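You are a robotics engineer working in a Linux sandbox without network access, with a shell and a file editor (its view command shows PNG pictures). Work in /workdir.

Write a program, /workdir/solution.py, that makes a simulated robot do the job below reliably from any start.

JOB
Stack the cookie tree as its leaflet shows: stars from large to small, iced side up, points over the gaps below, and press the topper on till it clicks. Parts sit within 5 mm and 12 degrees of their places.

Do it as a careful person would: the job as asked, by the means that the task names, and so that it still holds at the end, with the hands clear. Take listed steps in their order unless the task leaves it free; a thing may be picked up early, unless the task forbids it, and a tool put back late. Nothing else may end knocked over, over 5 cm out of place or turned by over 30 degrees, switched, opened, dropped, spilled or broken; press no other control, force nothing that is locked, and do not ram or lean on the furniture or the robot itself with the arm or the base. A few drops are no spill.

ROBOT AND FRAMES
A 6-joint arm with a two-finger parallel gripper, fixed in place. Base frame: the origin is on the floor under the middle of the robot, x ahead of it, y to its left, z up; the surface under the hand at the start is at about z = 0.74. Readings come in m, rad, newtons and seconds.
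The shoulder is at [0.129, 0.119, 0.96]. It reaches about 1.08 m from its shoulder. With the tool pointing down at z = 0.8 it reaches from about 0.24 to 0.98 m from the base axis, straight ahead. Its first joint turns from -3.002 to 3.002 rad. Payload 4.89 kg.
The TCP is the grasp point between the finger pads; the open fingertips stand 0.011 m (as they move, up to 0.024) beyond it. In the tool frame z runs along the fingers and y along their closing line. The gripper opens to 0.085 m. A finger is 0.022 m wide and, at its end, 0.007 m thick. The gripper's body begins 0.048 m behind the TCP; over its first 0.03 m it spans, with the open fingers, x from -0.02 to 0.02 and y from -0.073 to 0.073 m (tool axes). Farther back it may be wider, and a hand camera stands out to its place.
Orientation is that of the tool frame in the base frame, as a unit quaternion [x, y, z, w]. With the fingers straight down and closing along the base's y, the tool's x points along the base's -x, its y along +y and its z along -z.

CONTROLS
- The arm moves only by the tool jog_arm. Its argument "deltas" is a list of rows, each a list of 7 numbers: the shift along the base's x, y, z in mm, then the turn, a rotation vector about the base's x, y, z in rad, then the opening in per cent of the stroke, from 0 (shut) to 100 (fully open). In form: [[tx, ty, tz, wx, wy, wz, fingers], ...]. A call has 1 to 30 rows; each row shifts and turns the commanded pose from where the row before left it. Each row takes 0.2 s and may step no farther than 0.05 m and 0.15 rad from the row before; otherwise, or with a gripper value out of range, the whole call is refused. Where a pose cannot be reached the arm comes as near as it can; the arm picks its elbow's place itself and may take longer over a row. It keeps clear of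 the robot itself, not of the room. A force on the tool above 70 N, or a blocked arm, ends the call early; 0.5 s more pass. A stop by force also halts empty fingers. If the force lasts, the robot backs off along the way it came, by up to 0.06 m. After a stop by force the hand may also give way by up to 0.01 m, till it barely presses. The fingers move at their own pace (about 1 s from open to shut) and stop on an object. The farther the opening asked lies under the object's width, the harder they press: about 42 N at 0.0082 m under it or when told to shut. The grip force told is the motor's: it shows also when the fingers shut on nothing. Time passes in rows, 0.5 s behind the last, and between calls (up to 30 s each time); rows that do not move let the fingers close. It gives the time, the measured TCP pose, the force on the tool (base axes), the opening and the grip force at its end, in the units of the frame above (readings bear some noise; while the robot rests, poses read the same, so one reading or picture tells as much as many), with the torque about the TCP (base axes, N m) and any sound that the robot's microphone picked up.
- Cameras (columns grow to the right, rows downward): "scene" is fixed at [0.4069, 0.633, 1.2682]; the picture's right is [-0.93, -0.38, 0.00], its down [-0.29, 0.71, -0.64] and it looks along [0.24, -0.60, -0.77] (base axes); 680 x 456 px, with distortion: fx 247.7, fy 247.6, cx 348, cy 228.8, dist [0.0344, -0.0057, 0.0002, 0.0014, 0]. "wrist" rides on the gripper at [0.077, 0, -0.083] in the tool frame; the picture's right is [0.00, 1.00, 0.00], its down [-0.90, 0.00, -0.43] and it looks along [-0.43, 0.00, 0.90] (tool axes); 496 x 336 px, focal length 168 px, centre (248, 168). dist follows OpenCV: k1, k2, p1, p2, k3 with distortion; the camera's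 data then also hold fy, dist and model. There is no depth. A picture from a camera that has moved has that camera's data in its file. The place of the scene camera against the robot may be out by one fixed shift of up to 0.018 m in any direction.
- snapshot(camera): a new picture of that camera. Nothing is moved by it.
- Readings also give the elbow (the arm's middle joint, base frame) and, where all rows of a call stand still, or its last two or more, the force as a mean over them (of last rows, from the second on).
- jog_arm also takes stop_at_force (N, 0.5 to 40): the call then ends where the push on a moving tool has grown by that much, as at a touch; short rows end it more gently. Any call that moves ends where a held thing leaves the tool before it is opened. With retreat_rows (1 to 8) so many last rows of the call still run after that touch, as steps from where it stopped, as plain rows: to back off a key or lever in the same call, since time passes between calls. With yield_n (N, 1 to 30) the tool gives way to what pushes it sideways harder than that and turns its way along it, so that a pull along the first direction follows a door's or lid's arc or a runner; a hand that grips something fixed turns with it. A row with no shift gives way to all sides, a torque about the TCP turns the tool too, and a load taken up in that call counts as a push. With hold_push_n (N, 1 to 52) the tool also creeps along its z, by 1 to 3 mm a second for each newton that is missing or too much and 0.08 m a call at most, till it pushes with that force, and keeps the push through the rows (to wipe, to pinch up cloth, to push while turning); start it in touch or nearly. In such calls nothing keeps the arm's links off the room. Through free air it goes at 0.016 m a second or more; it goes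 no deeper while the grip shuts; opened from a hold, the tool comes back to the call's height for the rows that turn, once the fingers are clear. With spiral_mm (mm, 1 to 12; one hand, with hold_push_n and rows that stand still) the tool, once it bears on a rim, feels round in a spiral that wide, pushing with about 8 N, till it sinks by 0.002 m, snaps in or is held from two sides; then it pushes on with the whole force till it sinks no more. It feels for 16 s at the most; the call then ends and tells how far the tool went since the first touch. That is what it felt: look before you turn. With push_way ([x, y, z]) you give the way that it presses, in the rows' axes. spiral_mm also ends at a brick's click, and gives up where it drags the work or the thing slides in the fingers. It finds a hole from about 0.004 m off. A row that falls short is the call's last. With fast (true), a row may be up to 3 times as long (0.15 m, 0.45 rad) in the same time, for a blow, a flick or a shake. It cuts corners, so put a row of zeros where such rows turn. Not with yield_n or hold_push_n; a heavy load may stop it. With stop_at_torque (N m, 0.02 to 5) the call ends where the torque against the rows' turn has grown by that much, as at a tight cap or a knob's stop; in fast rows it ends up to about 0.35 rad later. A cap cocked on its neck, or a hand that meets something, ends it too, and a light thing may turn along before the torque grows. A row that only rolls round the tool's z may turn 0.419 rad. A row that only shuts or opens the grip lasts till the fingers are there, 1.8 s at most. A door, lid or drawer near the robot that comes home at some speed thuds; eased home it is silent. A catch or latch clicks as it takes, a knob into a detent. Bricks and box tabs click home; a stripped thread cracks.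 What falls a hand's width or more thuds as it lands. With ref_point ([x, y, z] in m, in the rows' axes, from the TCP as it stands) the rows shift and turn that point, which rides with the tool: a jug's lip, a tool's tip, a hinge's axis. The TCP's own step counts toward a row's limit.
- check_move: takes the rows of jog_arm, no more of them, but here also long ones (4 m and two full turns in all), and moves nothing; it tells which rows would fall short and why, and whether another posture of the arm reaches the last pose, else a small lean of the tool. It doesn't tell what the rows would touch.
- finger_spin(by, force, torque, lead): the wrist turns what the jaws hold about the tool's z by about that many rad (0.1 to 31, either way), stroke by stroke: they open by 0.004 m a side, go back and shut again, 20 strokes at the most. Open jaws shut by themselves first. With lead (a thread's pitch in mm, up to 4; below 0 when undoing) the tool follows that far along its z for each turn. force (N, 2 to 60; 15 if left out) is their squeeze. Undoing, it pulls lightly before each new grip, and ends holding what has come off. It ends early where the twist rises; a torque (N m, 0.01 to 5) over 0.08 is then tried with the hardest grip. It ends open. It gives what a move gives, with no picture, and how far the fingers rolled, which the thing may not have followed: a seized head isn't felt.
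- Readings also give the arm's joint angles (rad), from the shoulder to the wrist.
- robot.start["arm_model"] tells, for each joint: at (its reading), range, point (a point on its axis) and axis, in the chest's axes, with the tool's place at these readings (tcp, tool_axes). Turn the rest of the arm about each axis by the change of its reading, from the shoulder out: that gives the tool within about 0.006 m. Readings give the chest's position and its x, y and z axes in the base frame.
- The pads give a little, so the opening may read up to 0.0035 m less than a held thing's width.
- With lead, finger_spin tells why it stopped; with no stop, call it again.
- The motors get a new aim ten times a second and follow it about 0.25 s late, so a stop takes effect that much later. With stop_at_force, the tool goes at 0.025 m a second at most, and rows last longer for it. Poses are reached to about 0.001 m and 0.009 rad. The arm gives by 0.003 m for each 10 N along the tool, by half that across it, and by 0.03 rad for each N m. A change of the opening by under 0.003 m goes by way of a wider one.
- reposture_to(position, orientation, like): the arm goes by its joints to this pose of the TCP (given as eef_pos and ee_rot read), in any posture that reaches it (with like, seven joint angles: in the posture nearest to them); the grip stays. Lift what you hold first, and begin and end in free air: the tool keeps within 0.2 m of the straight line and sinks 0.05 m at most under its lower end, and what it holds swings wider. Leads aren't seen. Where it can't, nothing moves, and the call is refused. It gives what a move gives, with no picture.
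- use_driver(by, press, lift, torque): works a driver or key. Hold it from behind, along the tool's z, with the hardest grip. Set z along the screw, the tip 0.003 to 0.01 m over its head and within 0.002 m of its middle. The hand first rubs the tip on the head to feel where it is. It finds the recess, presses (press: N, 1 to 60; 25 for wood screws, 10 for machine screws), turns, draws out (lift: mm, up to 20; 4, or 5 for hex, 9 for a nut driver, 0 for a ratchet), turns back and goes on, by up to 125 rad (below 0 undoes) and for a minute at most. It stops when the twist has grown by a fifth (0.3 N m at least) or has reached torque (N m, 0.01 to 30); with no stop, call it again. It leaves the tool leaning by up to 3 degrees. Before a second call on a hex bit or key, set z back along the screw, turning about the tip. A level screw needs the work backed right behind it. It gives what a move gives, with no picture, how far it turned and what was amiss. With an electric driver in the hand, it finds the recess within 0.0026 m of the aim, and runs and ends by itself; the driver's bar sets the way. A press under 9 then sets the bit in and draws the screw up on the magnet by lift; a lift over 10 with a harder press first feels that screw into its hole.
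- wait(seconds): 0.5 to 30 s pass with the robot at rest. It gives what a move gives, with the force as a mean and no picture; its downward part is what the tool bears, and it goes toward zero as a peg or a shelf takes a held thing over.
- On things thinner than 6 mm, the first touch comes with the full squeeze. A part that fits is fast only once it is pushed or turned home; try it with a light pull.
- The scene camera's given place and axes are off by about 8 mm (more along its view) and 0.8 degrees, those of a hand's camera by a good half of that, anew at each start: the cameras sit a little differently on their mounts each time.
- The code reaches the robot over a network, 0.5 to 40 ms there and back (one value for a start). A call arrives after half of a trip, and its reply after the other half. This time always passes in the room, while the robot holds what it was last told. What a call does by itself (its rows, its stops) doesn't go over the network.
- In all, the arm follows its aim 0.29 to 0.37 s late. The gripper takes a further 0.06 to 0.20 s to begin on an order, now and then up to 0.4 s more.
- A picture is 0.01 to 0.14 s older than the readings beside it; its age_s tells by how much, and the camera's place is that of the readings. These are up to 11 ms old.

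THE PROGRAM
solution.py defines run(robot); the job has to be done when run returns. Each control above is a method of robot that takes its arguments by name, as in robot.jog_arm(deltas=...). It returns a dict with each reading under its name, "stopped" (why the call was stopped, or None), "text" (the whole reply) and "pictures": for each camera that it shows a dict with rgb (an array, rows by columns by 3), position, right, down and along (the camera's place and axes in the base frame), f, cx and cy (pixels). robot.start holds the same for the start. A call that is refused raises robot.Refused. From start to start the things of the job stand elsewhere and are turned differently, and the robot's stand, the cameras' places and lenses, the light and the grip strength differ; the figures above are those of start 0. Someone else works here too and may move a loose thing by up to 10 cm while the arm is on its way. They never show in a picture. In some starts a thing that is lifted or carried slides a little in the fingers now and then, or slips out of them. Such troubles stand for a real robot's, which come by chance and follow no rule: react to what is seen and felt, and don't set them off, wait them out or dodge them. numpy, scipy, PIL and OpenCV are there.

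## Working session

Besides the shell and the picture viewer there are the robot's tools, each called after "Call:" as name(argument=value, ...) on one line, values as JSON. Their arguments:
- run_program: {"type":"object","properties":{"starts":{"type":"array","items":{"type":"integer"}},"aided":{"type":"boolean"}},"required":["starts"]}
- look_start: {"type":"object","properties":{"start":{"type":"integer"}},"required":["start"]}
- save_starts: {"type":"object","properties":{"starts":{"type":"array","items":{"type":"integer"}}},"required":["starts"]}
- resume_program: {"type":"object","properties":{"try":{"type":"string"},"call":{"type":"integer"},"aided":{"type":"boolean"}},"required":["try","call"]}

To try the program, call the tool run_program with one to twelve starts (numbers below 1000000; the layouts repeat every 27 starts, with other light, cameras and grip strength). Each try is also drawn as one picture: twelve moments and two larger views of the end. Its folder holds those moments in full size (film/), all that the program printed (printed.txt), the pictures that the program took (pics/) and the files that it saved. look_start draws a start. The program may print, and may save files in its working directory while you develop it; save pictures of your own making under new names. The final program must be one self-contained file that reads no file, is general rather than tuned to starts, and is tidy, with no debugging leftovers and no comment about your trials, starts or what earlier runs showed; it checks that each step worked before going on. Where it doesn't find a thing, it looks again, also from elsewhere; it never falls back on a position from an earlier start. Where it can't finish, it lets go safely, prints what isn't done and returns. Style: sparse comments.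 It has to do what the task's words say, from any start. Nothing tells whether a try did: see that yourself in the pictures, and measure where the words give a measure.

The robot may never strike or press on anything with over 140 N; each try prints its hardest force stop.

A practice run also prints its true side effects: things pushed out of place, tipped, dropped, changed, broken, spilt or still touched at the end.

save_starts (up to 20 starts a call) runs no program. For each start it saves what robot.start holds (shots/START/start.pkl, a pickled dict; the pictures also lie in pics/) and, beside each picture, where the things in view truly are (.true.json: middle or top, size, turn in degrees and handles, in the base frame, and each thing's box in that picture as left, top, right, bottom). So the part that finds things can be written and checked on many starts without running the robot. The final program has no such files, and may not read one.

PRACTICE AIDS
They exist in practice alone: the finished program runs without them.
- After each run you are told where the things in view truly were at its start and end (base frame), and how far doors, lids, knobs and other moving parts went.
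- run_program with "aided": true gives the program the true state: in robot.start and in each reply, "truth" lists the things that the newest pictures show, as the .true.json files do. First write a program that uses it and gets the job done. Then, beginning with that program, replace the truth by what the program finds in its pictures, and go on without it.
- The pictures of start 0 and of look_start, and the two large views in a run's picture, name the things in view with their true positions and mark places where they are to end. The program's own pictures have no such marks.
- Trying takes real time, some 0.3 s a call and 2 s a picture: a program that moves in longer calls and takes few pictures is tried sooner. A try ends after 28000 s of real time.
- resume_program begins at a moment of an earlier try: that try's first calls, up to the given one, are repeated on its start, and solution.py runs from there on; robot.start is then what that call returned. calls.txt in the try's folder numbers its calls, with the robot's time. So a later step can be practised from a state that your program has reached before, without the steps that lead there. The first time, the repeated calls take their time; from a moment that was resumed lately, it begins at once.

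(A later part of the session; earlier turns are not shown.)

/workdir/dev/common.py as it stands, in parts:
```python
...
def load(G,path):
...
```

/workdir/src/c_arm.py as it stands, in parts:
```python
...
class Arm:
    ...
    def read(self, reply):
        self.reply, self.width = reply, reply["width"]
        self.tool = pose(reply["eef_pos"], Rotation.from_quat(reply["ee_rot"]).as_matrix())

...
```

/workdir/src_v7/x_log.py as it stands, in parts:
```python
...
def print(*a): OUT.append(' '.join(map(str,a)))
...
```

Call:
run_program(starts=[84,85,86,87,88,89,90,91,92,93,94,95])

```text
start 84: the program ran to its end; ended at 818 s after 430 calls; force stops 0; side effects: none; picture: runs/038_start84/film.png
truly, at the start (base frame, m): tree stand middle [0.669, 0.244, 0.849], turned -82.0 degrees; fondant ring middle [0.7, 0.519, 0.753], turned 147.0 degrees; star cookie middle [0.729, 0.653, 0.751], turned -151.0 degrees; fondant ring middle [0.474, 0.376, 0.745], turned -136.0 degrees; star cookie middle [0.758, -0.177, 0.754], turned -105.0 degrees; fondant ring middle [0.559, 0.495, 0.753], turned -64.0 degrees; star cookie middle [0.813, 0.071, 0.754], turned 89.0 degrees; fondant ring middle [0.528, 0.431, 0.745], turned 77.0 degrees; star cookie middle [0.799, 0.435, 0.754], turned 14.0 degrees; fondant ring middle [0.824, 0.302, 0.745], turned 38.0 degrees; star cookie middle [0.589, -0.178, 0.751], turned -94.0 degrees; fondant ring middle [0.641, -0.094, 0.753], turned -21.0 degrees; star cookie middle [0.479, 0.26, 0.746], turned -55.0 degrees; fondant ring middle [0.465, 0.041, 0.745], turned 82.0 degrees; star cookie middle [0.439, 0.587, 0.746], turned 94.0 degrees; fondant ring middle [0.836, -0.074, 0.751], turned -78.0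 degrees
truly, at the end (base frame, m): tree stand middle [0.669, 0.244, 0.849], turned -82.0 degrees; star cookie middle [0.669, 0.244, 0.779], turned 150.0 degrees; star cookie middle [0.669, 0.244, 0.802], turned -60.0 degrees; star cookie middle [0.669, 0.244, 0.824], turned 90.0 degrees; star cookie middle [0.669, 0.245, 0.847], turned 60.0 degrees; star cookie middle [0.669, 0.244, 0.87], turned -30.0 degrees; star cookie middle [0.668, 0.244, 0.893], turned -60.0 degrees; star cookie middle [0.668, 0.243, 0.916], turned 30.0 degrees; star cookie middle [0.668, 0.244, 0.939], turned 0.0 degrees; sugar topper middle [0.669, 0.244, 0.97], turned 90.0 degrees

start 85: the program ran to its end; ended at 1585 s after 870 calls; force stops 0; side effects: none; picture: runs/038_start85/film.png
truly, at the start (base frame, m): tree stand middle [0.7, 0.19, 0.849], turned -90.0 degrees; fondant ring middle [0.629, 0.569, 0.753], turned -37.0 degrees; star cookie middle [0.884, 0.566, 0.754], turned 101.0 degrees; fondant ring middle [0.491, 0.318, 0.745], turned 77.0 degrees; star cookie middle [0.886, -0.157, 0.754], turned -134.0 degrees; fondant ring middle [0.537, 0.262, 0.745], turned -170.0 degrees; star cookie middle [0.858, 0.066, 0.754], turned 8.0 degrees; fondant ring middle [0.59, 0.239, 0.745], turned -41.0 degrees; star cookie middle [0.737, 0.399, 0.754], turned -50.0 degrees; fondant ring middle [0.554, -0.159, 0.745], turned 122.0 degrees; star cookie middle [0.725, -0.14, 0.754], turned 9.0 degrees; fondant ring middle [0.484, -0.151, 0.745], turned -31.0 degrees; star cookie middle [0.567, 0.147, 0.746], turned 76.0 degrees; fondant ring middle [0.854, 0.216, 0.745], turned -118.0 degrees; star cookie middle [0.873, 0.366, 0.754], turned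 16.0 degrees; fondant ring middle [0.632, -0.197, 0.75], turned -170.0 degrees
truly, at the end (base frame, m): tree stand middle [0.7, 0.19, 0.849], turned -90.0 degrees; star cookie middle [0.701, 0.19, 0.779], turned 89.0 degrees; star cookie middle [0.7, 0.191, 0.802], turned -121.0 degrees; star cookie middle [0.701, 0.19, 0.824], turned 31.0 degrees; star cookie middle [0.7, 0.191, 0.847], turned -61.0 degrees; star cookie middle [0.699, 0.19, 0.87], turned 30.0 degrees; star cookie middle [0.701, 0.19, 0.893], turned 60.0 degrees; star cookie middle [0.7, 0.19, 0.916], turned -30.0 degrees; fondant ring middle [0.701, 0.19, 0.927], turned -95.0 degrees; star cookie middle [0.7, 0.191, 0.939], turned 121.0 degrees; sugar topper middle [0.7, 0.19, 0.97], turned -90.0 degrees
Trying again: the fingers missed the ring.
Trying again: the fingers missed the ring.
Trying again: the ring is not where it was.
Trying again: the topper did not click.
Trying again: the topper did not click.
Trying again: the topper has shifted in the fingers.
Trying again: the topper did not click.
Trying again: the topper did not click.
Trying again: the topper did not click.
Trying again: the topper did not click.
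Trying again: the topper did not click.
Trying again: the topper did not click.
Trying again: the topper did not click.

start 86: the program ran to its end; ended at 1095 s after 586 calls; force stops 0; side effects: none; picture: runs/038_start86/film.png
truly, at the start (base frame, m): tree stand middle [0.641, 0.181, 0.849], turned -94.0 degrees; fondant ring middle [0.516, 0.483, 0.745], turned -49.0 degrees; star cookie middle [0.788, 0.584, 0.752], turned 7.0 degrees; fondant ring middle [0.812, 0.457, 0.753], turned -180.0 degrees; star cookie middle [0.85, -0.189, 0.754], turned 60.0 degrees; fondant ring middle [0.756, 0.256, 0.745], turned 100.0 degrees; star cookie middle [0.683, -0.209, 0.752], turned 99.0 degrees; fondant ring middle [0.406, 0.274, 0.745], turned -149.0 degrees; star cookie middle [0.831, 0.356, 0.754], turned 91.0 degrees; fondant ring middle [0.475, 0.307, 0.745], turned -94.0 degrees; star cookie middle [0.381, -0.045, 0.746], turned 57.0 degrees; fondant ring middle [0.416, 0.032, 0.745], turned -2.0 degrees; star cookie middle [0.675, 0.35, 0.754], turned 32.0 degrees; fondant ring middle [0.666, 0.069, 0.753], turned 140.0 degrees; star cookie middle [0.424, 0.456, 0.746], turned -177.0 degrees; fondant ring middle [0.651, -0.035, 0.753], turned 107.0 degrees
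truly, at the end (base frame, m): tree stand middle [0.641, 0.181, 0.849], turned -94.0 degrees; star cookie middle [0.642, 0.181, 0.779], turned -30.0 degrees; star cookie middle [0.642, 0.181, 0.802], turned 121.0 degrees; star cookie middle [0.642, 0.18, 0.824], turned 90.0 degrees; star cookie middle [0.642, 0.18, 0.847], turned 119.0 degrees; star cookie middle [0.642, 0.181, 0.87], turned 31.0 degrees; fondant ring middle [0.641, 0.181, 0.927], turned -52.0 degrees; star cookie middle [0.641, 0.181, 0.893], turned 0.0 degrees; star cookie middle [0.642, 0.181, 0.916], turned 150.0 degrees; star cookie middle [0.641, 0.18, 0.939], turned -180.0 degrees; sugar topper middle [0.641, 0.181, 0.97], turned 90.0 degrees
Trying again: the 84 mm star did not reach its seat.
Trying again: stopped in row 9: the held thing left the tool.

start 87: the program ran to its end; ended at 1018 s after 563 calls; force stops 0; side effects: none; picture: runs/038_start87/film.png
truly, at the start (base frame, m): tree stand middle [0.622, 0.184, 0.849], turned 88.0 degrees; fondant ring middle [0.752, 0.524, 0.753], turned 82.0 degrees; star cookie middle [0.594, 0.431, 0.753], turned 164.0 degrees; star cookie middle [0.605, -0.202, 0.746], turned 128.0 degrees; fondant ring middle [0.606, 0.325, 0.753], turned 84.0 degrees; star cookie middle [0.794, 0.019, 0.754], turned -92.0 degrees; star cookie middle [0.867, 0.178, 0.746], turned 13.0 degrees; fondant ring middle [0.916, -0.163, 0.753], turned -38.0 degrees; star cookie middle [0.783, -0.209, 0.751], turned 20.0 degrees; fondant ring middle [0.832, -0.082, 0.753], turned 45.0 degrees; star cookie middle [0.9, 0.278, 0.751], turned 178.0 degrees; fondant ring middle [0.885, 0.027, 0.753], turned 160.0 degrees; star cookie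 middle [0.718, 0.444, 0.754], turned 84.0 degrees; fondant ring middle [0.596, 0.069, 0.745], turned 104.0 degrees; star cookie middle [0.952, -0.1, 0.754], turned 148.0 degrees; sugar topper middle [0.688, -0.035, 0.771], turned -157.0 degrees
truly, at the end (base frame, m): tree stand middle [0.622, 0.184, 0.849], turned 88.0 degrees; star cookie middle [0.623, 0.183, 0.779], turned 150.0 degrees; star cookie middle [0.622, 0.184, 0.802], turned 180.0 degrees; star cookie middle [0.622, 0.183, 0.824], turned -90.0 degrees; star cookie middle [0.623, 0.184, 0.847], turned 0.0 degrees; star cookie middle [0.623, 0.183, 0.87], turned 30.0 degrees; star cookie middle [0.622, 0.185, 0.893], turned 179.0 degrees; star cookie middle [0.623, 0.184, 0.916], turned 90.0 degrees; star cookie middle [0.622, 0.184, 0.939], turned 180.0 degrees; sugar topper middle [0.622, 0.184, 0.97], turned -90.0 degrees
Trying again: stopped in row 8: the held thing left the tool.
Trying again: stopped in row 1: the held thing left the tool.
Trying again: the 64 mm star had to be put right.

start 88: the program ran to its end; ended at 921 s after 489 calls; force stops 0; side effects: none; picture: runs/038_start88/film.png
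truly, at the start (base frame, m): tree stand middle [0.525, 0.245, 0.849], turned 174.0 degrees; fondant ring middle [0.688, 0.272, 0.745], turned -134.0 degrees; star cookie middle [0.769, 0.56, 0.754], turned -134.0 degrees; fondant ring middle [0.533, 0.422, 0.753], turned -93.0 degrees; star cookie middle [0.791, -0.117, 0.754], turned 81.0 degrees; fondant ring middle [0.6, 0.376, 0.753], turned 27.0 degrees; star cookie middle [0.77, 0.123, 0.754], turned -78.0 degrees; fondant ring middle [0.773, 0.313, 0.745], turned 95.0 degrees; star cookie middle [0.765, 0.414, 0.754], turned -148.0 degrees; fondant ring middle [0.655, 0.203, 0.745], turned -39.0 degrees; star cookie middle [0.364, 0.032, 0.746], turned 29.0 degrees; fondant ring middle [0.455, 0.061, 0.745], turned -90.0 degrees; star cookie middle [0.427, 0.586, 0.746], turned -106.0 degrees; fondant ring middle [0.631, -0.025, 0.753], turned -8.0 degrees; star cookie middle [0.596, 0.625, 0.753], turned 93.0 degrees; fondant ring middle [0.615, 0.063, 0.753], turned 10.0 degrees
truly, at the end (base frame, m): tree stand middle [0.525, 0.245, 0.849], turned 174.0 degrees; fondant ring middle [0.525, 0.246, 0.927], turned -170.0 degrees; star cookie middle [0.526, 0.244, 0.779], turned -150.0 degrees; star cookie middle [0.526, 0.245, 0.802], turned 120.0 degrees; star cookie middle [0.525, 0.245, 0.824], turned -90.0 degrees; star cookie middle [0.526, 0.245, 0.847], turned -180.0 degrees; star cookie middle [0.525, 0.245, 0.87], turned -30.0 degrees; star cookie middle [0.525, 0.245, 0.893], turned -120.0 degrees; star cookie middle [0.526, 0.245, 0.916], turned 30.0 degrees; star cookie middle [0.525, 0.244, 0.939], turned -120.0 degrees; sugar topper middle [0.525, 0.245, 0.97], turned -90.0 degrees

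start 89: the program ran to its end; ended at 868 s after 463 calls; force stops 0; side effects: none; picture: runs/038_start89/film.png
truly, at the start (base frame, m): tree stand middle [0.633, 0.045, 0.849], turned -92.0 degrees; fondant ring middle [0.554, 0.172, 0.753], turned 121.0 degrees; star cookie middle [0.859, 0.437, 0.746], turned -65.0 degrees; fondant ring middle [0.359, 0.139, 0.745], turned 136.0 degrees; star cookie middle [0.749, -0.287, 0.754], turned -161.0 degrees; fondant ring middle [0.751, 0.103, 0.745], turned 77.0 degrees; star cookie middle [0.706, -0.152, 0.754], turned 84.0 degrees; fondant ring middle [0.426, 0.173, 0.745], turned -91.0 degrees; star cookie middle [0.7, 0.227, 0.754], turned 2.0 degrees; fondant ring middle [0.456, -0.011, 0.745], turned -44.0 degrees; star cookie middle [0.41, -0.326, 0.746], turned -105.0 degrees; fondant ring middle [0.63, -0.33, 0.753], turned -112.0 degrees; star cookie middle [0.595, 0.328, 0.754], turned -98.0 degrees; fondant ring middle [0.614, -0.282, 0.753], turned -83.0 degrees; star cookie middle [0.411, 0.382, 0.746], turned 88.0 degrees; fondant ring middle [0.466, -0.208, 0.745], turned -76.0 degrees
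truly, at the end (base frame, m): tree stand middle [0.633, 0.045, 0.849], turned -92.0 degrees; star cookie middle [0.633, 0.045, 0.779], turned -90.0 degrees; star cookie middle [0.634, 0.045, 0.802], turned -120.0 degrees; fondant ring middle [0.633, 0.044, 0.927], turned -34.0 degrees; star cookie middle [0.633, 0.045, 0.824], turned 89.0 degrees; star cookie middle [0.633, 0.044, 0.847], turned 0.0 degrees; star cookie middle [0.632, 0.044, 0.87], turned -30.0 degrees; star cookie middle [0.633, 0.045, 0.893], turned -120.0 degrees; star cookie middle [0.633, 0.045, 0.916], turned 30.0 degrees; star cookie middle [0.633, 0.045, 0.939], turned 60.0 degrees; sugar topper middle [0.633, 0.045, 0.97], turned -90.0 degrees; pastry board middle [0.655, -0.205, 0.744], turned -90.0 degrees; pastry board middle [0.65, 0.297, 0.744], turned -91.0 degrees
Trying again: the 104 mm star is not where it was.

start 90: the program ran to its end; ended at 859 s after 441 calls; force stops 0; side effects: none; picture: runs/038_start90/film.png
truly, at the start (base frame, m): tree stand middle [0.65, 0.09, 0.849], turned -90.0 degrees; fondant ring middle [0.597, 0.308, 0.753], turned -29.0 degrees; star cookie middle [0.816, 0.416, 0.754], turned 141.0 degrees; fondant ring middle [0.405, 0.23, 0.745], turned 140.0 degrees; star cookie middle [0.489, -0.157, 0.746], turned 124.0 degrees; fondant ring middle [0.654, 0.318, 0.753], turned 36.0 degrees; star cookie middle [0.793, -0.001, 0.754], turned 172.0 degrees; fondant ring middle [0.503, 0.068, 0.745], turned 3.0 degrees; star cookie middle [0.801, 0.2, 0.754], turned 132.0 degrees; fondant ring middle [0.544, 0.156, 0.745], turned 158.0 degrees; star cookie middle [0.421, 0.087, 0.746], turned 119.0 degrees; fondant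 ring middle [0.687, -0.064, 0.753], turned -99.0 degrees; star cookie middle [0.533, 0.265, 0.751], turned 89.0 degrees; fondant ring middle [0.778, -0.282, 0.751], turned -137.0 degrees; star cookie middle [0.686, 0.461, 0.753], turned 49.0 degrees; fondant ring middle [0.715, -0.283, 0.751], turned -71.0 degrees
truly, at the end (base frame, m): tree stand middle [0.65, 0.09, 0.849], turned -90.0 degrees; star cookie middle [0.651, 0.09, 0.779], turned 150.0 degrees; star cookie middle [0.651, 0.09, 0.802], turned 180.0 degrees; star cookie middle [0.65, 0.09, 0.824], turned 150.0 degrees; star cookie middle [0.651, 0.091, 0.847], turned 180.0 degrees; star cookie middle [0.65, 0.09, 0.87], turned 150.0 degrees; star cookie middle [0.65, 0.09, 0.893], turned 60.0 degrees; star cookie middle [0.649, 0.09, 0.916], turned 31.0 degrees; star cookie middle [0.65, 0.09, 0.939], turned -120.0 degrees; sugar topper middle [0.65, 0.09, 0.97], turned 90.0 degrees

start 91: the program ran to its end; ended at 867 s after 476 calls; force stops 0; side effects: none; picture: runs/038_start91/film.png
truly, at the start (base frame, m): tree stand middle [0.591, 0.176, 0.849], turned -90.0 degrees; fondant ring middle [0.403, 0.475, 0.745], turned 78.0 degrees; star cookie middle [0.803, 0.517, 0.754], turned 157.0 degrees; fondant ring middle [0.599, 0.63, 0.745], turned -91.0 degrees; star cookie middle [0.69, -0.229, 0.754], turned -140.0 degrees; fondant ring middle [0.46, 0.376, 0.745], turned -42.0 degrees; star cookie middle [0.748, 0.136, 0.746], turned -86.0 degrees; fondant ring middle [0.407, 0.113, 0.745], turned 75.0 degrees; star cookie middle [0.721, 0.369, 0.754], turned -1.0 degrees; fondant ring middle [0.439, 0.305, 0.745], turned -110.0 degrees; star cookie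 middle [0.387, -0.107, 0.746], turned 80.0 degrees; fondant ring middle [0.66, 0.009, 0.753], turned 90.0 degrees; star cookie middle [0.609, 0.324, 0.754], turned 32.0 degrees; fondant ring middle [0.652, -0.054, 0.753], turned 145.0 degrees; star cookie middle [0.655, 0.51, 0.754], turned 33.0 degrees; fondant ring middle [0.509, -0.039, 0.751], turned -85.0 degrees
truly, at the end (base frame, m): tree stand middle [0.54, 0.19, 0.849], turned -90.0 degrees; star cookie middle [0.539, 0.19, 0.779], turned 150.0 degrees; star cookie middle [0.539, 0.19, 0.802], turned -120.0 degrees; star cookie middle [0.54, 0.189, 0.824], turned -150.0 degrees; star cookie middle [0.54, 0.19, 0.847], turned -60.0 degrees; star cookie middle [0.539, 0.19, 0.87], turned 30.0 degrees; star cookie middle [0.54, 0.19, 0.893], turned 0.0 degrees; star cookie middle [0.54, 0.19, 0.916], turned -30.0 degrees; star cookie middle [0.539, 0.19, 0.939], turned 180.0 degrees; sugar topper middle [0.54, 0.19, 0.97], turned 90.0 degrees
Trying again: the stand was moved.

start 92: the program ran to its end; ended at 854 s after 481 calls; force stops 0; side effects: none; picture: runs/038_start92/film.png
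truly, at the start (base frame, m): tree stand middle [0.65, 0.09, 0.849], turned -90.0 degrees; fondant ring middle [0.662, 0.335, 0.753], turned 156.0 degrees; star cookie middle [0.816, 0.482, 0.754], turned 75.0 degrees; fondant ring middle [0.679, 0.263, 0.753], turned -74.0 degrees; star cookie middle [0.853, -0.247, 0.754], turned 18.0 degrees; fondant ring middle [0.654, 0.529, 0.745], turned -110.0 degrees; star cookie middle [0.78, -0.085, 0.754], turned -37.0 degrees; fondant ring middle [0.545, 0.132, 0.745], turned 83.0 degrees; star cookie middle [0.79, 0.289, 0.754], turned 10.0 degrees; fondant ring middle [0.637, -0.047, 0.753], turned 164.0 degrees; star cookie middle [0.474, -0.289, 0.746], turned 91.0 degrees; fondant ring middle [0.511, 0.026, 0.745], turned 160.0 degrees; star cookie middle [0.429, 0.083, 0.746], turned 39.0 degrees; fondant ring middle [0.595, -0.225, 0.753], turned 57.0 degrees; star cookie middle [0.432, 0.42, 0.746], turned 146.0 degrees; fondant ring middle [0.696, -0.367, 0.745], turned -150.0 degrees
truly, at the end (base frame, m): tree stand middle [0.682, 0.117, 0.849], turned -90.0 degrees; star cookie middle [0.682, 0.117, 0.779], turned 30.0 degrees; star cookie middle [0.682, 0.116, 0.802], turned 60.0 degrees; star cookie middle [0.684, 0.117, 0.824], turned -30.0 degrees; star cookie middle [0.682, 0.116, 0.847], turned 0.0 degrees; fondant ring middle [0.682, 0.116, 0.927], turned -180.0 degrees; star cookie middle [0.683, 0.116, 0.87], turned 150.0 degrees; star cookie middle [0.682, 0.116, 0.893], turned 0.0 degrees; star cookie middle [0.682, 0.116, 0.916], turned 90.0 degrees; star cookie middle [0.682, 0.116, 0.939], turned 180.0 degrees; sugar topper middle [0.682, 0.117, 0.97], turned -90.0 degrees; pastry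 board middle [0.702, 0.349, 0.744], turned -87.0 degrees

start 93: the program ran to its end; ended at 877 s after 451 calls; force stops 0; side effects: none; picture: runs/038_start93/film.png
truly, at the start (base frame, m): tree stand middle [0.743, 0.151, 0.849], turned -93.0 degrees; fondant ring middle [0.563, 0.32, 0.745], turned -123.0 degrees; star cookie middle [0.97, 0.449, 0.752], turned 46.0 degrees; fondant ring middle [0.715, 0.493, 0.753], turned -88.0 degrees; star cookie middle [0.801, -0.283, 0.75], turned -175.0 degrees; fondant ring middle [0.872, 0.168, 0.745], turned 157.0 degrees; star cookie middle [0.884, 0.015, 0.754], turned -180.0 degrees; fondant ring middle [0.674, 0.353, 0.753], turned -35.0 degrees; star cookie middle [0.55, 0.413, 0.746], turned 116.0 degrees; fondant ring middle [0.684, -0.249, 0.75], turned 151.0 degrees; star cookie middle [0.551, -0.006, 0.746], turned -162.0 degrees; fondant ring middle [0.916, -0.059, 0.753], turned -17.0 degrees; star cookie middle [0.771, 0.332, 0.754], turned -54.0 degrees; fondant ring middle [0.649, -0.147, 0.751], turned 84.0 degrees; star cookie middle [0.829, 0.51, 0.754], turned 62.0 degrees; fondant ring middle [0.71, -0.31, 0.745], turned -25.0 degrees
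truly, at the end (base frame, m): tree stand middle [0.703, 0.114, 0.849], turned -93.0 degrees; star cookie middle [0.704, 0.114, 0.779], turned 29.0 degrees; star cookie middle [0.703, 0.115, 0.802], turned -120.0 degrees; fondant ring middle [0.704, 0.115, 0.904], turned 168.0 degrees; star cookie middle [0.703, 0.115, 0.824], turned 150.0 degrees; star cookie middle [0.704, 0.115, 0.847], turned 59.0 degrees; star cookie middle [0.703, 0.115, 0.87], turned -150.0 degrees; star cookie middle [0.702, 0.114, 0.893], turned -60.0 degrees; fondant ring middle [0.702, 0.114, 0.927], turned -115.0 degrees; star cookie middle [0.703, 0.114, 0.916], turned 29.0 degrees; star cookie middle [0.703, 0.115, 0.939], turned 180.0 degrees; sugar topper middle [0.703, 0.114, 0.97], turned -90.0 degrees
Trying again: the stand was moved.

start 94: the program ran to its end; ended at 890 s after 480 calls; force stops 0; side effects: none; picture: runs/038_start94/film.png
truly, at the start (base frame, m): tree stand middle [0.635, 0.044, 0.849], turned -95.0 degrees; fondant ring middle [0.516, 0.362, 0.75], turned 121.0 degrees; star cookie middle [0.81, 0.477, 0.753], turned 125.0 degrees; fondant ring middle [0.654, 0.359, 0.753], turned 20.0 degrees; star cookie middle [0.88, -0.286, 0.751], turned -168.0 degrees; fondant ring middle [0.575, 0.211, 0.753], turned 24.0 degrees; star cookie middle [0.759, -0.128, 0.754], turned -64.0 degrees; fondant ring middle [0.933, 0.311, 0.745], turned 10.0 degrees; star cookie middle [0.598, 0.46, 0.752], turned 180.0 degrees; fondant ring middle [0.466, -0.269, 0.745], turned -148.0 degrees; star cookie middle [0.593, -0.184, 0.754], turned -19.0 degrees; fondant ring middle [0.513, 0.08, 0.745], turned 11.0 degrees; star cookie middle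 [0.791, 0.065, 0.746], turned 180.0 degrees; fondant ring middle [0.488, 0.012, 0.745], turned 118.0 degrees; star cookie middle [0.487, 0.171, 0.746], turned -11.0 degrees; fondant ring middle [0.749, -0.244, 0.753], turned -133.0 degrees
truly, at the end (base frame, m): tree stand middle [0.635, 0.044, 0.849], turned -95.0 degrees; star cookie middle [0.636, 0.044, 0.779], turned 90.0 degrees; star cookie middle [0.634, 0.044, 0.802], turned -120.0 degrees; star cookie middle [0.634, 0.043, 0.824], turned -30.0 degrees; fondant ring middle [0.634, 0.043, 0.927], turned 67.0 degrees; star cookie middle [0.636, 0.044, 0.847], turned 179.0 degrees; star cookie middle [0.635, 0.044, 0.87], turned 31.0 degrees; star cookie middle [0.635, 0.043, 0.893], turned 119.0 degrees; star cookie middle [0.635, 0.043, 0.916], turned -30.0 degrees; star cookie middle [0.635, 0.044, 0.939], turned 0.0 degrees; sugar topper middle [0.635, 0.044, 0.97], turned 90.0 degrees
Trying again: the 114 mm star is not where it was.

start 95: the program ran to its end; ended at 887 s after 486 calls; force stops 0; side effects: none; picture: runs/038_start95/film.png
truly, at the start (base frame, m): tree stand middle [0.682, 0.144, 0.849], turned -176.0 degrees; fondant ring middle [0.578, 0.577, 0.745], turned 160.0 degrees; star cookie middle [0.882, 0.499, 0.754], turned 72.0 degrees; fondant ring middle [0.765, 0.327, 0.753], turned -98.0 degrees; star cookie middle [0.851, -0.162, 0.754], turned 118.0 degrees; fondant ring middle [0.462, 0.213, 0.745], turned 135.0 degrees; star cookie middle [0.844, 0.029, 0.754], turned -154.0 degrees; fondant ring middle [0.628, 0.02, 0.753], turned -36.0 degrees; star cookie middle [0.725, 0.411, 0.754], turned 50.0 degrees; fondant ring middle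 [0.559, 0.088, 0.745], turned -6.0 degrees; star cookie middle [0.725, -0.292, 0.746], turned -107.0 degrees; star cookie middle [0.826, 0.155, 0.746], turned 27.0 degrees; fondant ring middle [0.731, -0.06, 0.753], turned -103.0 degrees; star cookie middle [0.46, 0.415, 0.746], turned 129.0 degrees; fondant ring middle [0.536, -0.058, 0.745], turned -128.0 degrees; star cookie middle [0.497, -0.149, 0.746], turned 109.0 degrees
truly, at the end (base frame, m): tree stand middle [0.682, 0.143, 0.849], turned -176.0 degrees; star cookie middle [0.683, 0.143, 0.779], turned 30.0 degrees; star cookie middle [0.683, 0.143, 0.802], turned 180.0 degrees; star cookie middle [0.683, 0.143, 0.824], turned -150.0 degrees; star cookie middle [0.683, 0.143, 0.847], turned 60.0 degrees; star cookie middle [0.683, 0.143, 0.87], turned -93.0 degrees; star cookie middle [0.683, 0.143, 0.893], turned -60.0 degrees; star cookie middle [0.683, 0.144, 0.916], turned 90.0 degrees; star cookie middle [0.683, 0.143, 0.939], turned 180.0 degrees; sugar topper middle [0.682, 0.143, 0.97], turned 90.0 degrees
Trying again: the ring is not where it was.
```

```bash
cd /workdir; md5sum solution.py; ls runs/038_start85 runs/038_start85/film; ls runs/038_start85/pics | wc -l; ls runs/038_start85/pics | tail -8; cat runs/038_start85/printed.txt; tail -70 runs/038_start85/calls.txt | awk '{printf "%s:%s:%s ",$1,$2,substr($4,1,4)}'
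```

```text
4a2f1fc64c5d86a196d0c6b4cb7da406  solution.py
runs/038_start85:
calls.txt
film
film.png
pics
printed.txt
solution.py

runs/038_start85/film:
00_0s.png
01_41s.png
02_112s.png
03_161s.png
04_260s.png
05_368s.png
06_563s.png
07_774s.png
08_955s.png
09_1123s.png
10_1390s.png
11_1585s.png
330
918_wrist.json
918_wrist.png
920_wrist.json
920_wrist.png
922_wrist.json
922_wrist.png
930_wrist.json
930_wrist.png
Trying again: the fingers missed the ring.
Trying again: the fingers missed the ring.
Trying again: the ring is not where it was.
Trying again: the topper did not click.
Trying again: the topper did not click.
Trying again: the topper has shifted in the fingers.
Trying again: the topper did not click.
Trying again: the topper did not click.
Trying again: the topper did not click.
Trying again: the topper did not click.
Trying again: the topper did not click.
Trying again: the topper did not click.
Trying again: the topper did not click.
801:1454.3:jog_ 802:1461.2:jog_ 803:1463.7:jog_ 804:1465.0:jog_ 805:1466.2:jog_ 806:1467.2:jog_ 807:1468.6:jog_ 808:1472.3:jog_ 809:1474.1:jog_ 810:1474.1:snap 811:1477.8:jog_ 812:1477.8:snap 813:1480.2:jog_ 814:1482.2:jog_ 815:1484.5:jog_ 816:1485.3:jog_ 817:1486.1:jog_ 818:1487.3:jog_ 819:1488.5:jog_ 820:1489.9:jog_ 821:1496.8:jog_ 822:1498.0:jog_ 823:1498.0:snap 824:1501.9:jog_ 825:1501.9:snap 826:1505.8:jog_ 827:1505.8:snap 828:1507.1:jog_ 829:1510.3:jog_ 830:1511.5:jog_ 831:1512.6:jog_ 832:1513.8:jog_ 833:1515.0:jog_ 834:1516.2:jog_ 835:1517.0:jog_ 836:1518.2:jog_ 837:1525.8:jog_ 838:1528.2:jog_ 839:1529.6:jog_ 840:1530.8:jog_ 841:1532.4:jog_ 842:1536.1:jog_ 843:1537.9:jog_ 844:1537.9:snap 845:1541.6:jog_ 846:1541.6:snap 847:1543.9:jog_ 848:1545.5:jog_ 849:1547.8:jog_ 850:1548.6:jog_ 851:1549.4:jog_ 852:1550.6:jog_ 853:1551.8:jog_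 854:1553.2:jog_ 855:1560.0:jog_ 856:1560.8:jog_ 857:1560.9:snap 858:1564.8:jog_ 859:1564.8:snap 860:1568.7:jog_ 861:1568.7:snap 862:1570.2:jog_ 863:1572.6:jog_ 864:1574.1:jog_ 865:1577.1:jog_ 866:1578.2:jog_ 867:1579.3:jog_ 868:1580.9:jog_ 869:1580.9:snap 870:1585.0:jog_ 
```

View /workdir/runs/038_start85/film.png

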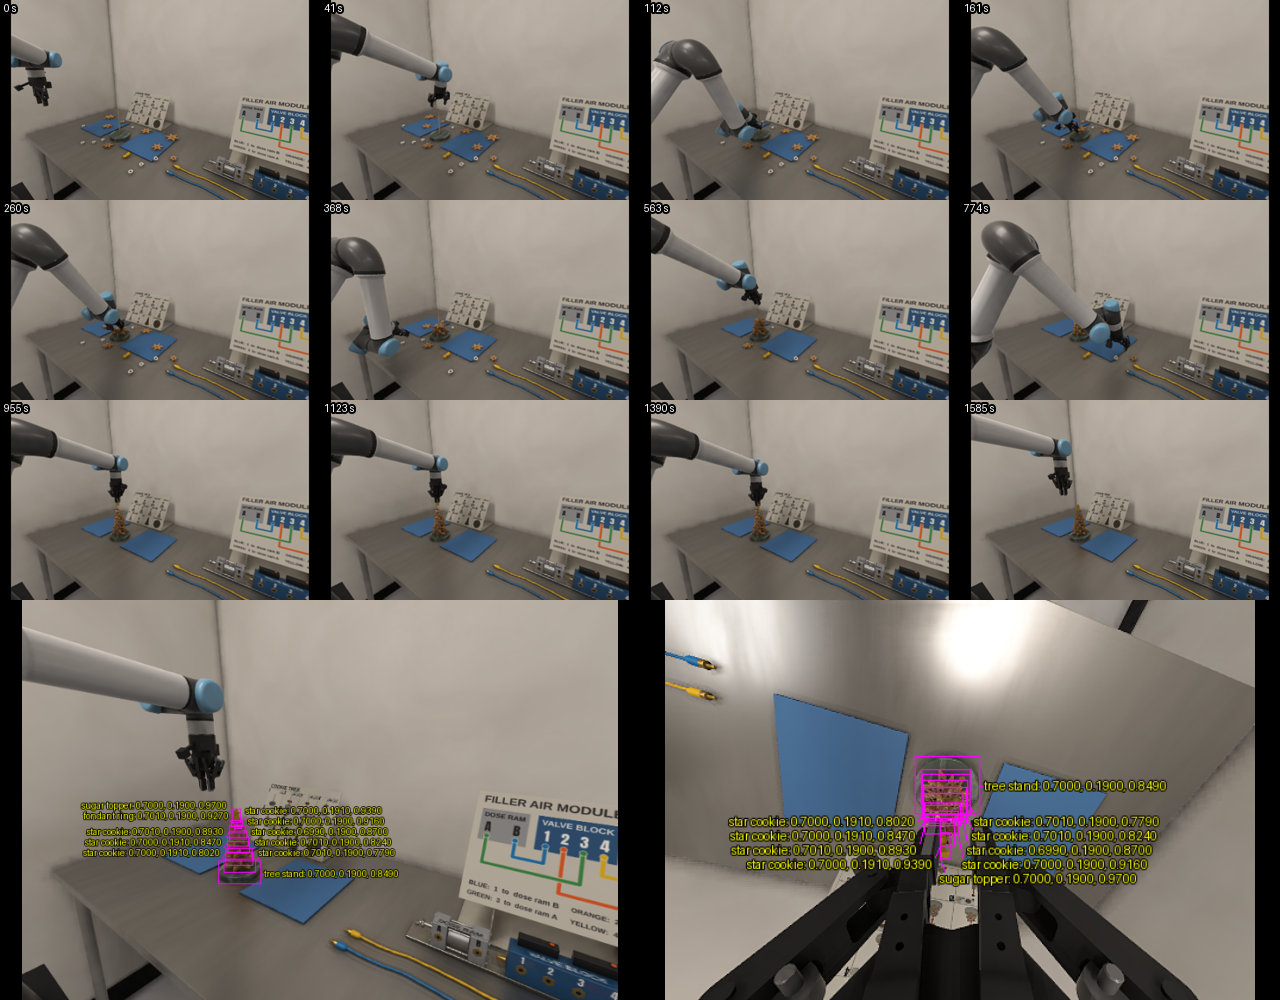

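```bash
cd /workdir; python3 - <<'E'
import json,glob,re,numpy as np
calls=[l.split() for l in open('runs/038_start85/calls.txt')]
snaps=[(int(c[0]),float(c[1])) for c in calls if c[3]=='snapshot']
fs=sorted(glob.glob('runs/038_start85/pics/*_wrist.json'),key=lambda f:int(re.search(r'pics/(\d+)_',f)[1]))
print(len(snaps),len(fs)); print(open(fs[-1]).read()[:600])
off=len(fs)-len(snaps)
for f,(n,t) in list(zip(fs[off:],snaps)):
    if t>840:
        j=json.load(open(f)); print(re.search(r'pics/(\d+)_',f)[1],n,t,np.round(j['position'],4).tolist(),np.round(j['along'],2).tolist())
E
```

```text
163 164
{"position": [0.6999, 0.1134, 1.1289], "right": [-1.0, -0.0003, 0.0007], "down": [0.0001, 0.9033, 0.429], "along": [-0.0008, 0.429, -0.9033], "f": 168.3, "cx": 248.0, "cy": 168.0, "age_s": 0.049}
501 452 842.9 [0.5962, -0.2586, 0.8597] [0.7, -0.12, -0.7]
509 460 857.5 [0.6116, 0.142, 1.0582] [0.62, 0.36, -0.7]
517 467 867.5 [0.6079, 0.1377, 1.0104] [0.66, 0.39, -0.65]
522 472 872.6 [0.594, 0.1295, 1.057] [0.66, 0.39, -0.65]
525 475 877.0 [0.5545, 0.2247, 1.0629] [0.69, -0.17, -0.7]
527 477 880.7 [0.5984, 0.0847, 1.0638] [0.49, 0.52, -0.7]
529 479 884.4 [0.4784, -0.0895, 0.8685] [0.54, 0.37, -0.76]
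531 481 887.8 [0.4438, -0.0113, 0.8552] [0.75, -0.16, -0.64]
548 497 923.1 [0.5766, 0.0213, 0.9011] [0.43, -0.48, -0.76]
550 499 926.8 [0.5635, -0.0478, 0.9152] [0.43, 0.0, -0.9]
562 511 946.8 [0.6998, 0.1158, 1.1067] [-0.0, 0.43, -0.9]
564 513 950.7 [0.6267, 0.1256, 1.0804] [0.53, 0.48, -0.7]
567 515 954.7 [0.6999, 0.1158, 1.1072] [-0.0, 0.43, -0.9]
586 534 986.5 [0.5776, -0.048, 0.8998] [0.44, 0.48, -0.76]
588 536 990.2 [0.5655, 0.0203, 0.9163] [0.43, 0.0, -0.9]
599 546 1008.5 [0.6989, 0.1171, 1.107] [-0.0, 0.43, -0.9]
601 548 1012.4 [0.6267, 0.1263, 1.0815] [0.53, 0.48, -0.7]
603 550 1016.3 [0.6989, 0.1169, 1.1067] [0.0, 0.43, -0.9]
625 572 1051.2 [0.5771, -0.0475, 0.9012] [0.43, 0.48, -0.76]
627 574 1054.9 [0.5654, 0.0204, 0.9151] [0.43, 0.01, -0.9]
636 582 1071.4 [0.6989, 0.1163, 1.1068] [-0.0, 0.43, -0.9]
638 584 1075.3 [0.6274, 0.1248, 1.0813] [0.52, 0.48, -0.7]
640 586 1079.3 [0.6978, 0.1165, 1.1069] [0.0, 0.43, -0.9]
649 595 1099.2 [0.5785, -0.0477, 0.9014] [0.43, 0.48, -0.76]
651 597 1102.8 [0.566, 0.0204, 0.915] [0.43, 0.0, -0.9]
664 609 1122.9 [0.6973, 0.1151, 1.1071] [-0.0, 0.43, -0.9]
666 611 1126.9 [0.627, 0.1259, 1.0807] [0.53, 0.48, -0.7]
668 613 1130.8 [0.6984, 0.1169, 1.1074] [-0.0, 0.43, -0.9]
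687 632 1162.2 [0.5778, -0.0497, 0.9012] [0.43, 0.48, -0.76]
689 634 1165.8 [0.5654, 0.0208, 0.9153] [0.43, 0.0, -0.9]
699 643 1183.5 [0.7006, 0.1159, 1.1069] [-0.01, 0.43, -0.9]
701 645 1187.5 [0.6265, 0.125, 1.0808] [0.53, 0.48, -0.7]
703 647 1191.4 [0.7005, 0.1156, 1.1065] [-0.01, 0.43, -0.9]
725 669 1226.2 [0.577, -0.0484, 0.9017] [0.44, 0.48, -0.76]
727 671 1229.8 [0.5654, 0.0224, 0.9152] [0.43, -0.01, -0.9]
741 684 1250.8 [0.698, 0.1171, 1.1071] [0.0, 0.43, -0.9]
743 686 1254.8 [0.6266, 0.1272, 1.0814] [0.53, 0.47, -0.7]
745 688 1258.7 [0.6985, 0.1173, 1.1071] [0.01, 0.43, -0.9]
763 706 1290.1 [0.5793, -0.049, 0.9013] [0.43, 0.49, -0.76]
765 708 1293.7 [0.564, 0.0204, 0.915] [0.43, 0.0, -0.9]
774 717 1311.5 [0.6985, 0.1164, 1.1074] [-0.0, 0.43, -0.9]
776 719 1315.5 [0.6267, 0.1263, 1.0809] [0.53, 0.48, -0.7]
779 721 1319.4 [0.6983, 0.1161, 1.1072] [-0.01, 0.43, -0.9]
797 739 1350.2 [0.5787, -0.0489, 0.9017] [0.43, 0.48, -0.76]
799 741 1353.9 [0.5651, 0.0212, 0.916] [0.43, 0.0, -0.9]
807 749 1370.3 [0.6979, 0.1159, 1.1062] [-0.0, 0.43, -0.9]
809 751 1374.2 [0.6257, 0.1262, 1.081] [0.53, 0.48, -0.7]
811 753 1378.1 [0.699, 0.1162, 1.1071] [0.0, 0.43, -0.9]
833 774 1411.5 [0.5774, -0.0475, 0.8998] [0.44, 0.48, -0.76]
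835 776 1415.2 [0.5658, 0.0211, 0.9155] [0.43, -0.0, -0.9]
844 785 1432.8 [0.699, 0.1169, 1.1069] [-0.0, 0.43, -0.9]
846 787 1436.7 [0.6256, 0.1263, 1.0811] [0.53, 0.47, -0.7]
848 789 1440.7 [0.6991, 0.1178, 1.1066] [-0.0, 0.43, -0.9]
870 810 1474.1 [0.5774, -0.0476, 0.9014] [0.44, 0.48, -0.76]
872 812 1477.8 [0.5658, 0.021, 0.9156] [0.43, -0.0, -0.9]
883 823 1498.0 [0.6978, 0.1162, 1.1079] [0.0, 0.43, -0.9]
885 825 1501.9 [0.6271, 0.1272, 1.0811] [0.53, 0.47, -0.7]
887 827 1505.8 [0.6972, 0.1178, 1.1069] [0.0, 0.42, -0.91]
904 844 1537.9 [0.5787, -0.0479, 0.9011] [0.44, 0.48, -0.76]
907 846 1541.6 [0.5648, 0.021, 0.9153] [0.43, 0.0, -0.9]
918 857 1560.9 [0.6986, 0.1167, 1.1072] [-0.0, 0.43, -0.9]
920 859 1564.8 [0.6266, 0.1264, 1.0811] [0.53, 0.48, -0.7]
922 861 1568.7 [0.6989, 0.116, 1.1064] [-0.0, 0.43, -0.9]
930 869 1580.9 [0.6999, 0.1134, 1.1289] [-0.0, 0.43, -0.9]
```

```bash
cd /workdir; python3 - <<'E'
import cv2,numpy as np
def im(n,box=(168,90,328,250),k=2.4):
    a=cv2.imread('runs/038_start85/pics/%d_wrist.png'%n)[box[1]:box[3],box[0]:box[2]]
    a=cv2.resize(a,None,fx=k,fy=k,interpolation=cv2.INTER_CUBIC); cv2.putText(a,str(n),(5,20),0,.7,(0,255,0),2); return a
rows=[np.hstack([im(n) for n in r]) for r in ((550,562,564,567),(603,640,668,922))]
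cv2.imwrite('pics/s6.png',np.vstack(rows))
E
sed -n 500,535p runs/038_start85/calls.txt | awk '{printf "%s:%s:%s ",$1,$2,substr($4,1,4)}'; ./mk.sh x_log.py
```

```text
500:929.2:jog_ 501:931.2:jog_ 502:933.5:jog_ 503:934.3:jog_ 504:935.1:jog_ 505:935.9:jog_ 506:936.7:jog_ 507:937.9:jog_ 508:939.3:jog_ 509:940.7:jog_ 510:946.7:jog_ 511:946.8:snap 512:950.7:jog_ 513:950.7:snap 514:954.6:jog_ 515:954.7:snap 516:956.1:jog_ 517:956.9:jog_ 518:958.8:jog_ 519:959.9:jog_ 520:961.1:jog_ 521:962.4:jog_ 522:963.5:jog_ 523:964.7:jog_ 524:965.5:jog_ 525:966.7:jog_ 526:973.7:jog_ 527:976.1:jog_ 528:977.6:jog_ 529:978.4:jog_ 530:979.4:jog_ 531:981.0:jog_ 532:984.7:jog_ 533:986.5:jog_ 534:986.5:snap 535:990.2:jog_ 
```

View /workdir/pics/s6.png

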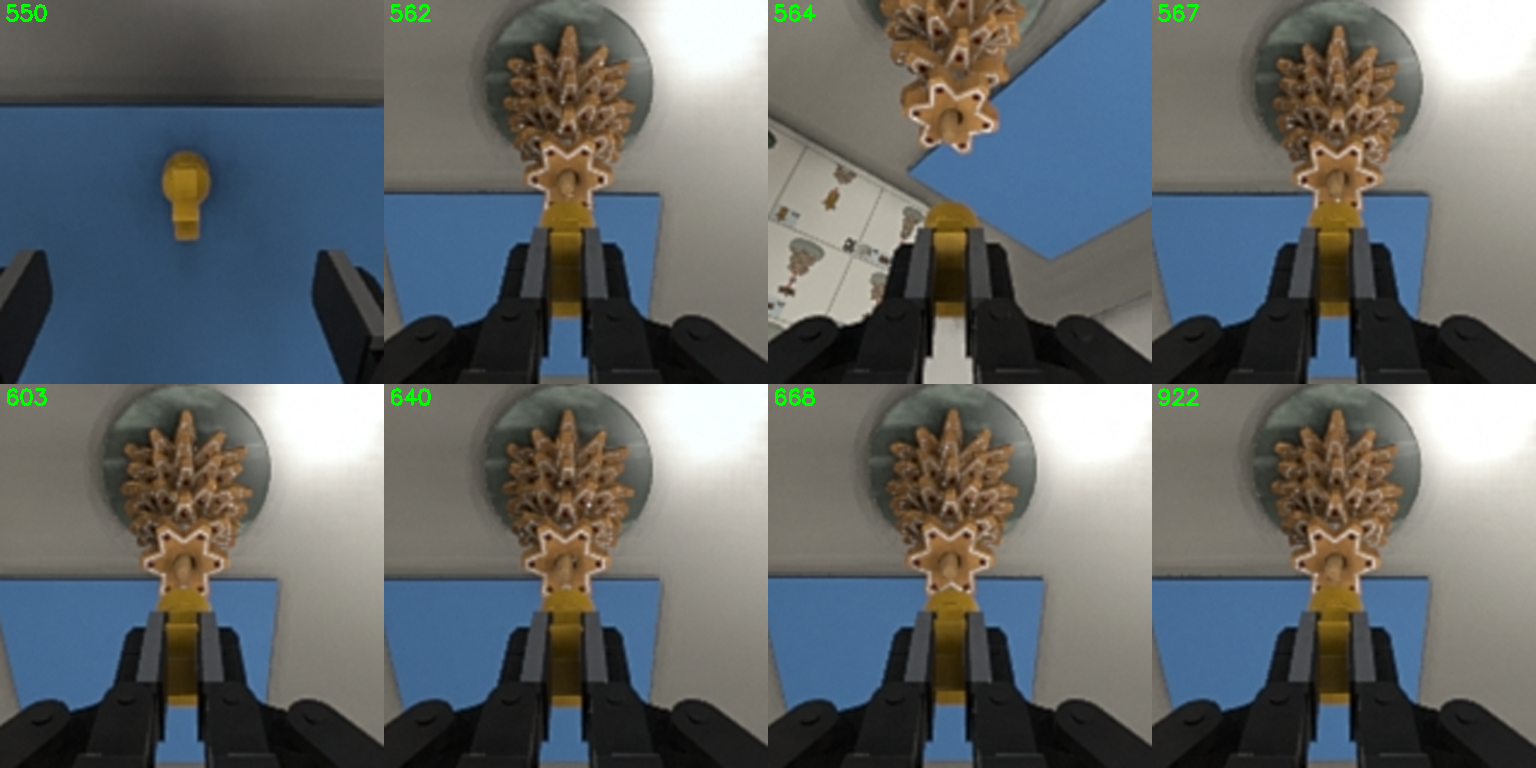

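Call:
run_program(starts=[85], aided=true)

```text
start 85: the program ran to its end; ended at 1465 s after 776 calls; force stops 0; side effects: none; picture: runs/039_start85/film.png
truly, at the start (base frame, m): tree stand middle [0.7, 0.19, 0.849], turned -90.0 degrees; fondant ring middle [0.629, 0.569, 0.753], turned -37.0 degrees; star cookie middle [0.884, 0.566, 0.754], turned 101.0 degrees; fondant ring middle [0.491, 0.318, 0.745], turned 77.0 degrees; star cookie middle [0.886, -0.157, 0.754], turned -134.0 degrees; fondant ring middle [0.537, 0.262, 0.745], turned -170.0 degrees; star cookie middle [0.858, 0.066, 0.754], turned 8.0 degrees; fondant ring middle [0.59, 0.239, 0.745], turned -41.0 degrees; star cookie middle [0.737, 0.399, 0.754], turned -50.0 degrees; fondant ring middle [0.554, -0.159, 0.745], turned 122.0 degrees; star cookie middle [0.725, -0.14, 0.754], turned 9.0 degrees; fondant ring middle [0.484, -0.151, 0.745], turned -31.0 degrees; star cookie middle [0.567, 0.147, 0.746], turned 76.0 degrees; fondant ring middle [0.854, 0.216, 0.745], turned -118.0 degrees; star cookie middle [0.873, 0.366, 0.754], turned 16.0 degrees; fondant ring middle [0.632, -0.197, 0.75], turned -170.0 degrees
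truly, at the end (base frame, m): tree stand middle [0.7, 0.19, 0.849], turned -90.0 degrees; fondant ring middle [0.701, 0.191, 0.927], turned -64.0 degrees; star cookie middle [0.7, 0.19, 0.779], turned 89.0 degrees; star cookie middle [0.7, 0.19, 0.802], turned -121.0 degrees; star cookie middle [0.701, 0.191, 0.824], turned 30.0 degrees; star cookie middle [0.7, 0.19, 0.847], turned -62.0 degrees; star cookie middle [0.699, 0.19, 0.87], turned 30.0 degrees; star cookie middle [0.7, 0.191, 0.893], turned 60.0 degrees; star cookie middle [0.7, 0.191, 0.916], turned -30.0 degrees; star cookie middle [0.7, 0.19, 0.939], turned 120.0 degrees; sugar topper middle [0.7, 0.19, 0.97], turned -90.0 degrees
Trying again: the fingers missed the ring.
Trying again: the fingers missed the ring.
Trying again: the ring is not where it was.
Trying again: the topper did not click.
Trying again: the topper did not click.
[776 1465s] END 17 cpu 106
```

```bash
cd /workdir; grep -n -E "ADD 16" runs/039_start85/log.txt | head -1; sed -n '/ADD 16/,$p' runs/039_start85/log.txt | cut -c1-150 | head -120
```

```text
195:[656 1246s] ADD 16 topper
[656 1246s] ADD 16 topper
[662 1258s]   take topper(0.579,-0.040,0.7541 l100 q0.80) 
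[667 1266s]   fetched False style 36 32 2 ang [ -4. -35.  -7.] w 0.0326 off [ 0.1  0.  -0.1]
   [672] ['stopped in row 3: touch'] F[-0.3, -1.1, 0.6] w0.0326 z0.7854
   [673] ['stopped in row 1: touch'] F[-1.1, 0.3, 0.9] w0.0326 z0.7853
[673 1281s]   let go at topper(0.638,-0.048,0.7497 l0 q0.00) F [-1.1, 0.3, 0.9] ang [-89.  65.   0.]
[675 1283s]   aside topper(0.638,-0.048,0.7480 l0 q0.00)
[675 1283s] ADD 16 topper
[682 1299s]   take topper(0.635,-0.047,0.7480 l0 q0.57) 
[688 1306s]   fetched True style 0 9 19 ang [7. 0. 0.] w 0.0099 off [0.7 0.  0.2]
[690 1312s]   stand 1 q0.88 [-1.3 -1.1]
[692 1316s]   stand 2 q0.61 [-0.2  0.3]
[694 1320s]   load q0.33 up 1.8 hinge -0.0 yaw 0.0
   [696] ['stopped in row 8: touch'] F[-0.5, -1.4, 0.2] w0.0099 z1.0029
   [697] ['stopped in row 4: touch'] F[-0.3, -1.1, 1.3] w0.0099 z1.0029
   [698] ['stopped in row 4: touch'] F[-0.4, 0.0, 1.1] w0.0099 z1.0029
   [699] ['stopped in row 4: touch'] F[1.0, 0.5, 0.7] w0.0099 z1.0029
   [700] ['stopped in row 4: touch'] F[0.3, 0.6, 1.0] w0.0099 z1.0029
   [701] ['stopped in row 4: touch'] F[0.7, -0.7, 0.4] w0.0099 z1.0029
Trying again: the topper did not click.
   [706] ['stopped in row 3: touch'] F[0.7, 0.0, 0.4] w0.0099 z0.7922
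[707 1344s]   let go at topper(0.641,0.020,0.7501 l0 q0.00) F [-0.8, 0.4, 2.1] ang [ 0. -0. -0.]
[709 1346s]   aside topper(0.640,0.020,0.7480 l0 q0.00)
[709 1346s] ADD 16 topper
[716 1359s]   take topper(0.639,0.020,0.7490 l3 q0.67) 
[722 1367s]   fetched True style 0 9 19 ang [-10.   2.  -2.] w 0.0099 off [-0.3  0.   0.2]
[725 1375s]   stand 1 q0.87 [-1.3 -1.6]
[727 1379s]   stand 2 q0.61 [-0.1  0.1]
[729 1383s]   load q0.29 up -5.9 hinge -0.0 yaw -0.0
   [732] ['stopped in row 15: touch'] F[0.1, 0.8, 1.6] w0.0099 z1.0037
   [733] ['stopped in row 4: touch'] F[0.5, 0.1, 0.8] w0.0099 z1.0037
   [734] ['stopped in row 4: touch'] F[0.4, 0.0, 0.7] w0.0099 z1.0037
   [735] ['stopped in row 4: touch'] F[-0.1, -0.7, 0.6] w0.0099 z1.0037
   [736] ['stopped in row 4: touch'] F[-0.1, 0.8, 1.0] w0.0099 z1.0037
   [737] ['stopped in row 4: touch'] F[-0.8, -0.1, 1.7] w0.0099 z1.0037
Trying again: the topper did not click.
[742 1407s]   let go at topper(0.640,0.020,0.7479 l0 q0.00) F [-0.4, 0.4, 0.3] ang [ 0.  0. -0.]
[744 1410s]   aside topper(0.640,0.020,0.7480 l0 q0.00)
[744 1410s] ADD 16 topper
[751 1423s]   take topper(0.641,0.021,0.7480 l0 q0.59) 
[756 1430s]   fetched True style 0 9 19 ang [-7. -0.  0.] w 0.0100 off [0.2 0.  0.1]
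[758 1436s]   stand 1 q0.89 [-1.1 -1.9]
[760 1440s]   stand 2 q0.56 [ 0.2 -0.3]
[762 1444s]   load q0.33 up 2.4 hinge -0.0 yaw -0.0
   [768] ['stopped in row 8: touch'] F[-0.1, -0.5, 0.5] w0.0100 z1.0022
   [769] ['stopped in row 5: touch'] F[0.1, -1.4, -0.1] w0.0100 z1.0017
   [770] ['stopped in row 5: touch'] F[0.4, -0.5, 0.8] w0.0100 z1.0001
   [771] ['heard: snap', 'stopped in row 13: touch'] F[0.7, -0.4, 0.7] w0.0100 z0.9906
   [772] ['stopped in row 4: touch'] F[0.4, -1.4, 1.6] w0.0100 z0.9906
[772 1458s]   let go at topper(0.700,0.186,0.9492 l0 q0.00) F [0.4, -1.4, 1.6] ang [90.  0. -0.]
[775 1461s]   inspect True 1 topper(0.698,0.190,0.9442 l0 q0.66) q0.66 dyaw -2.1 dz -0.8
[776 1465s] END 17 cpu 106
```

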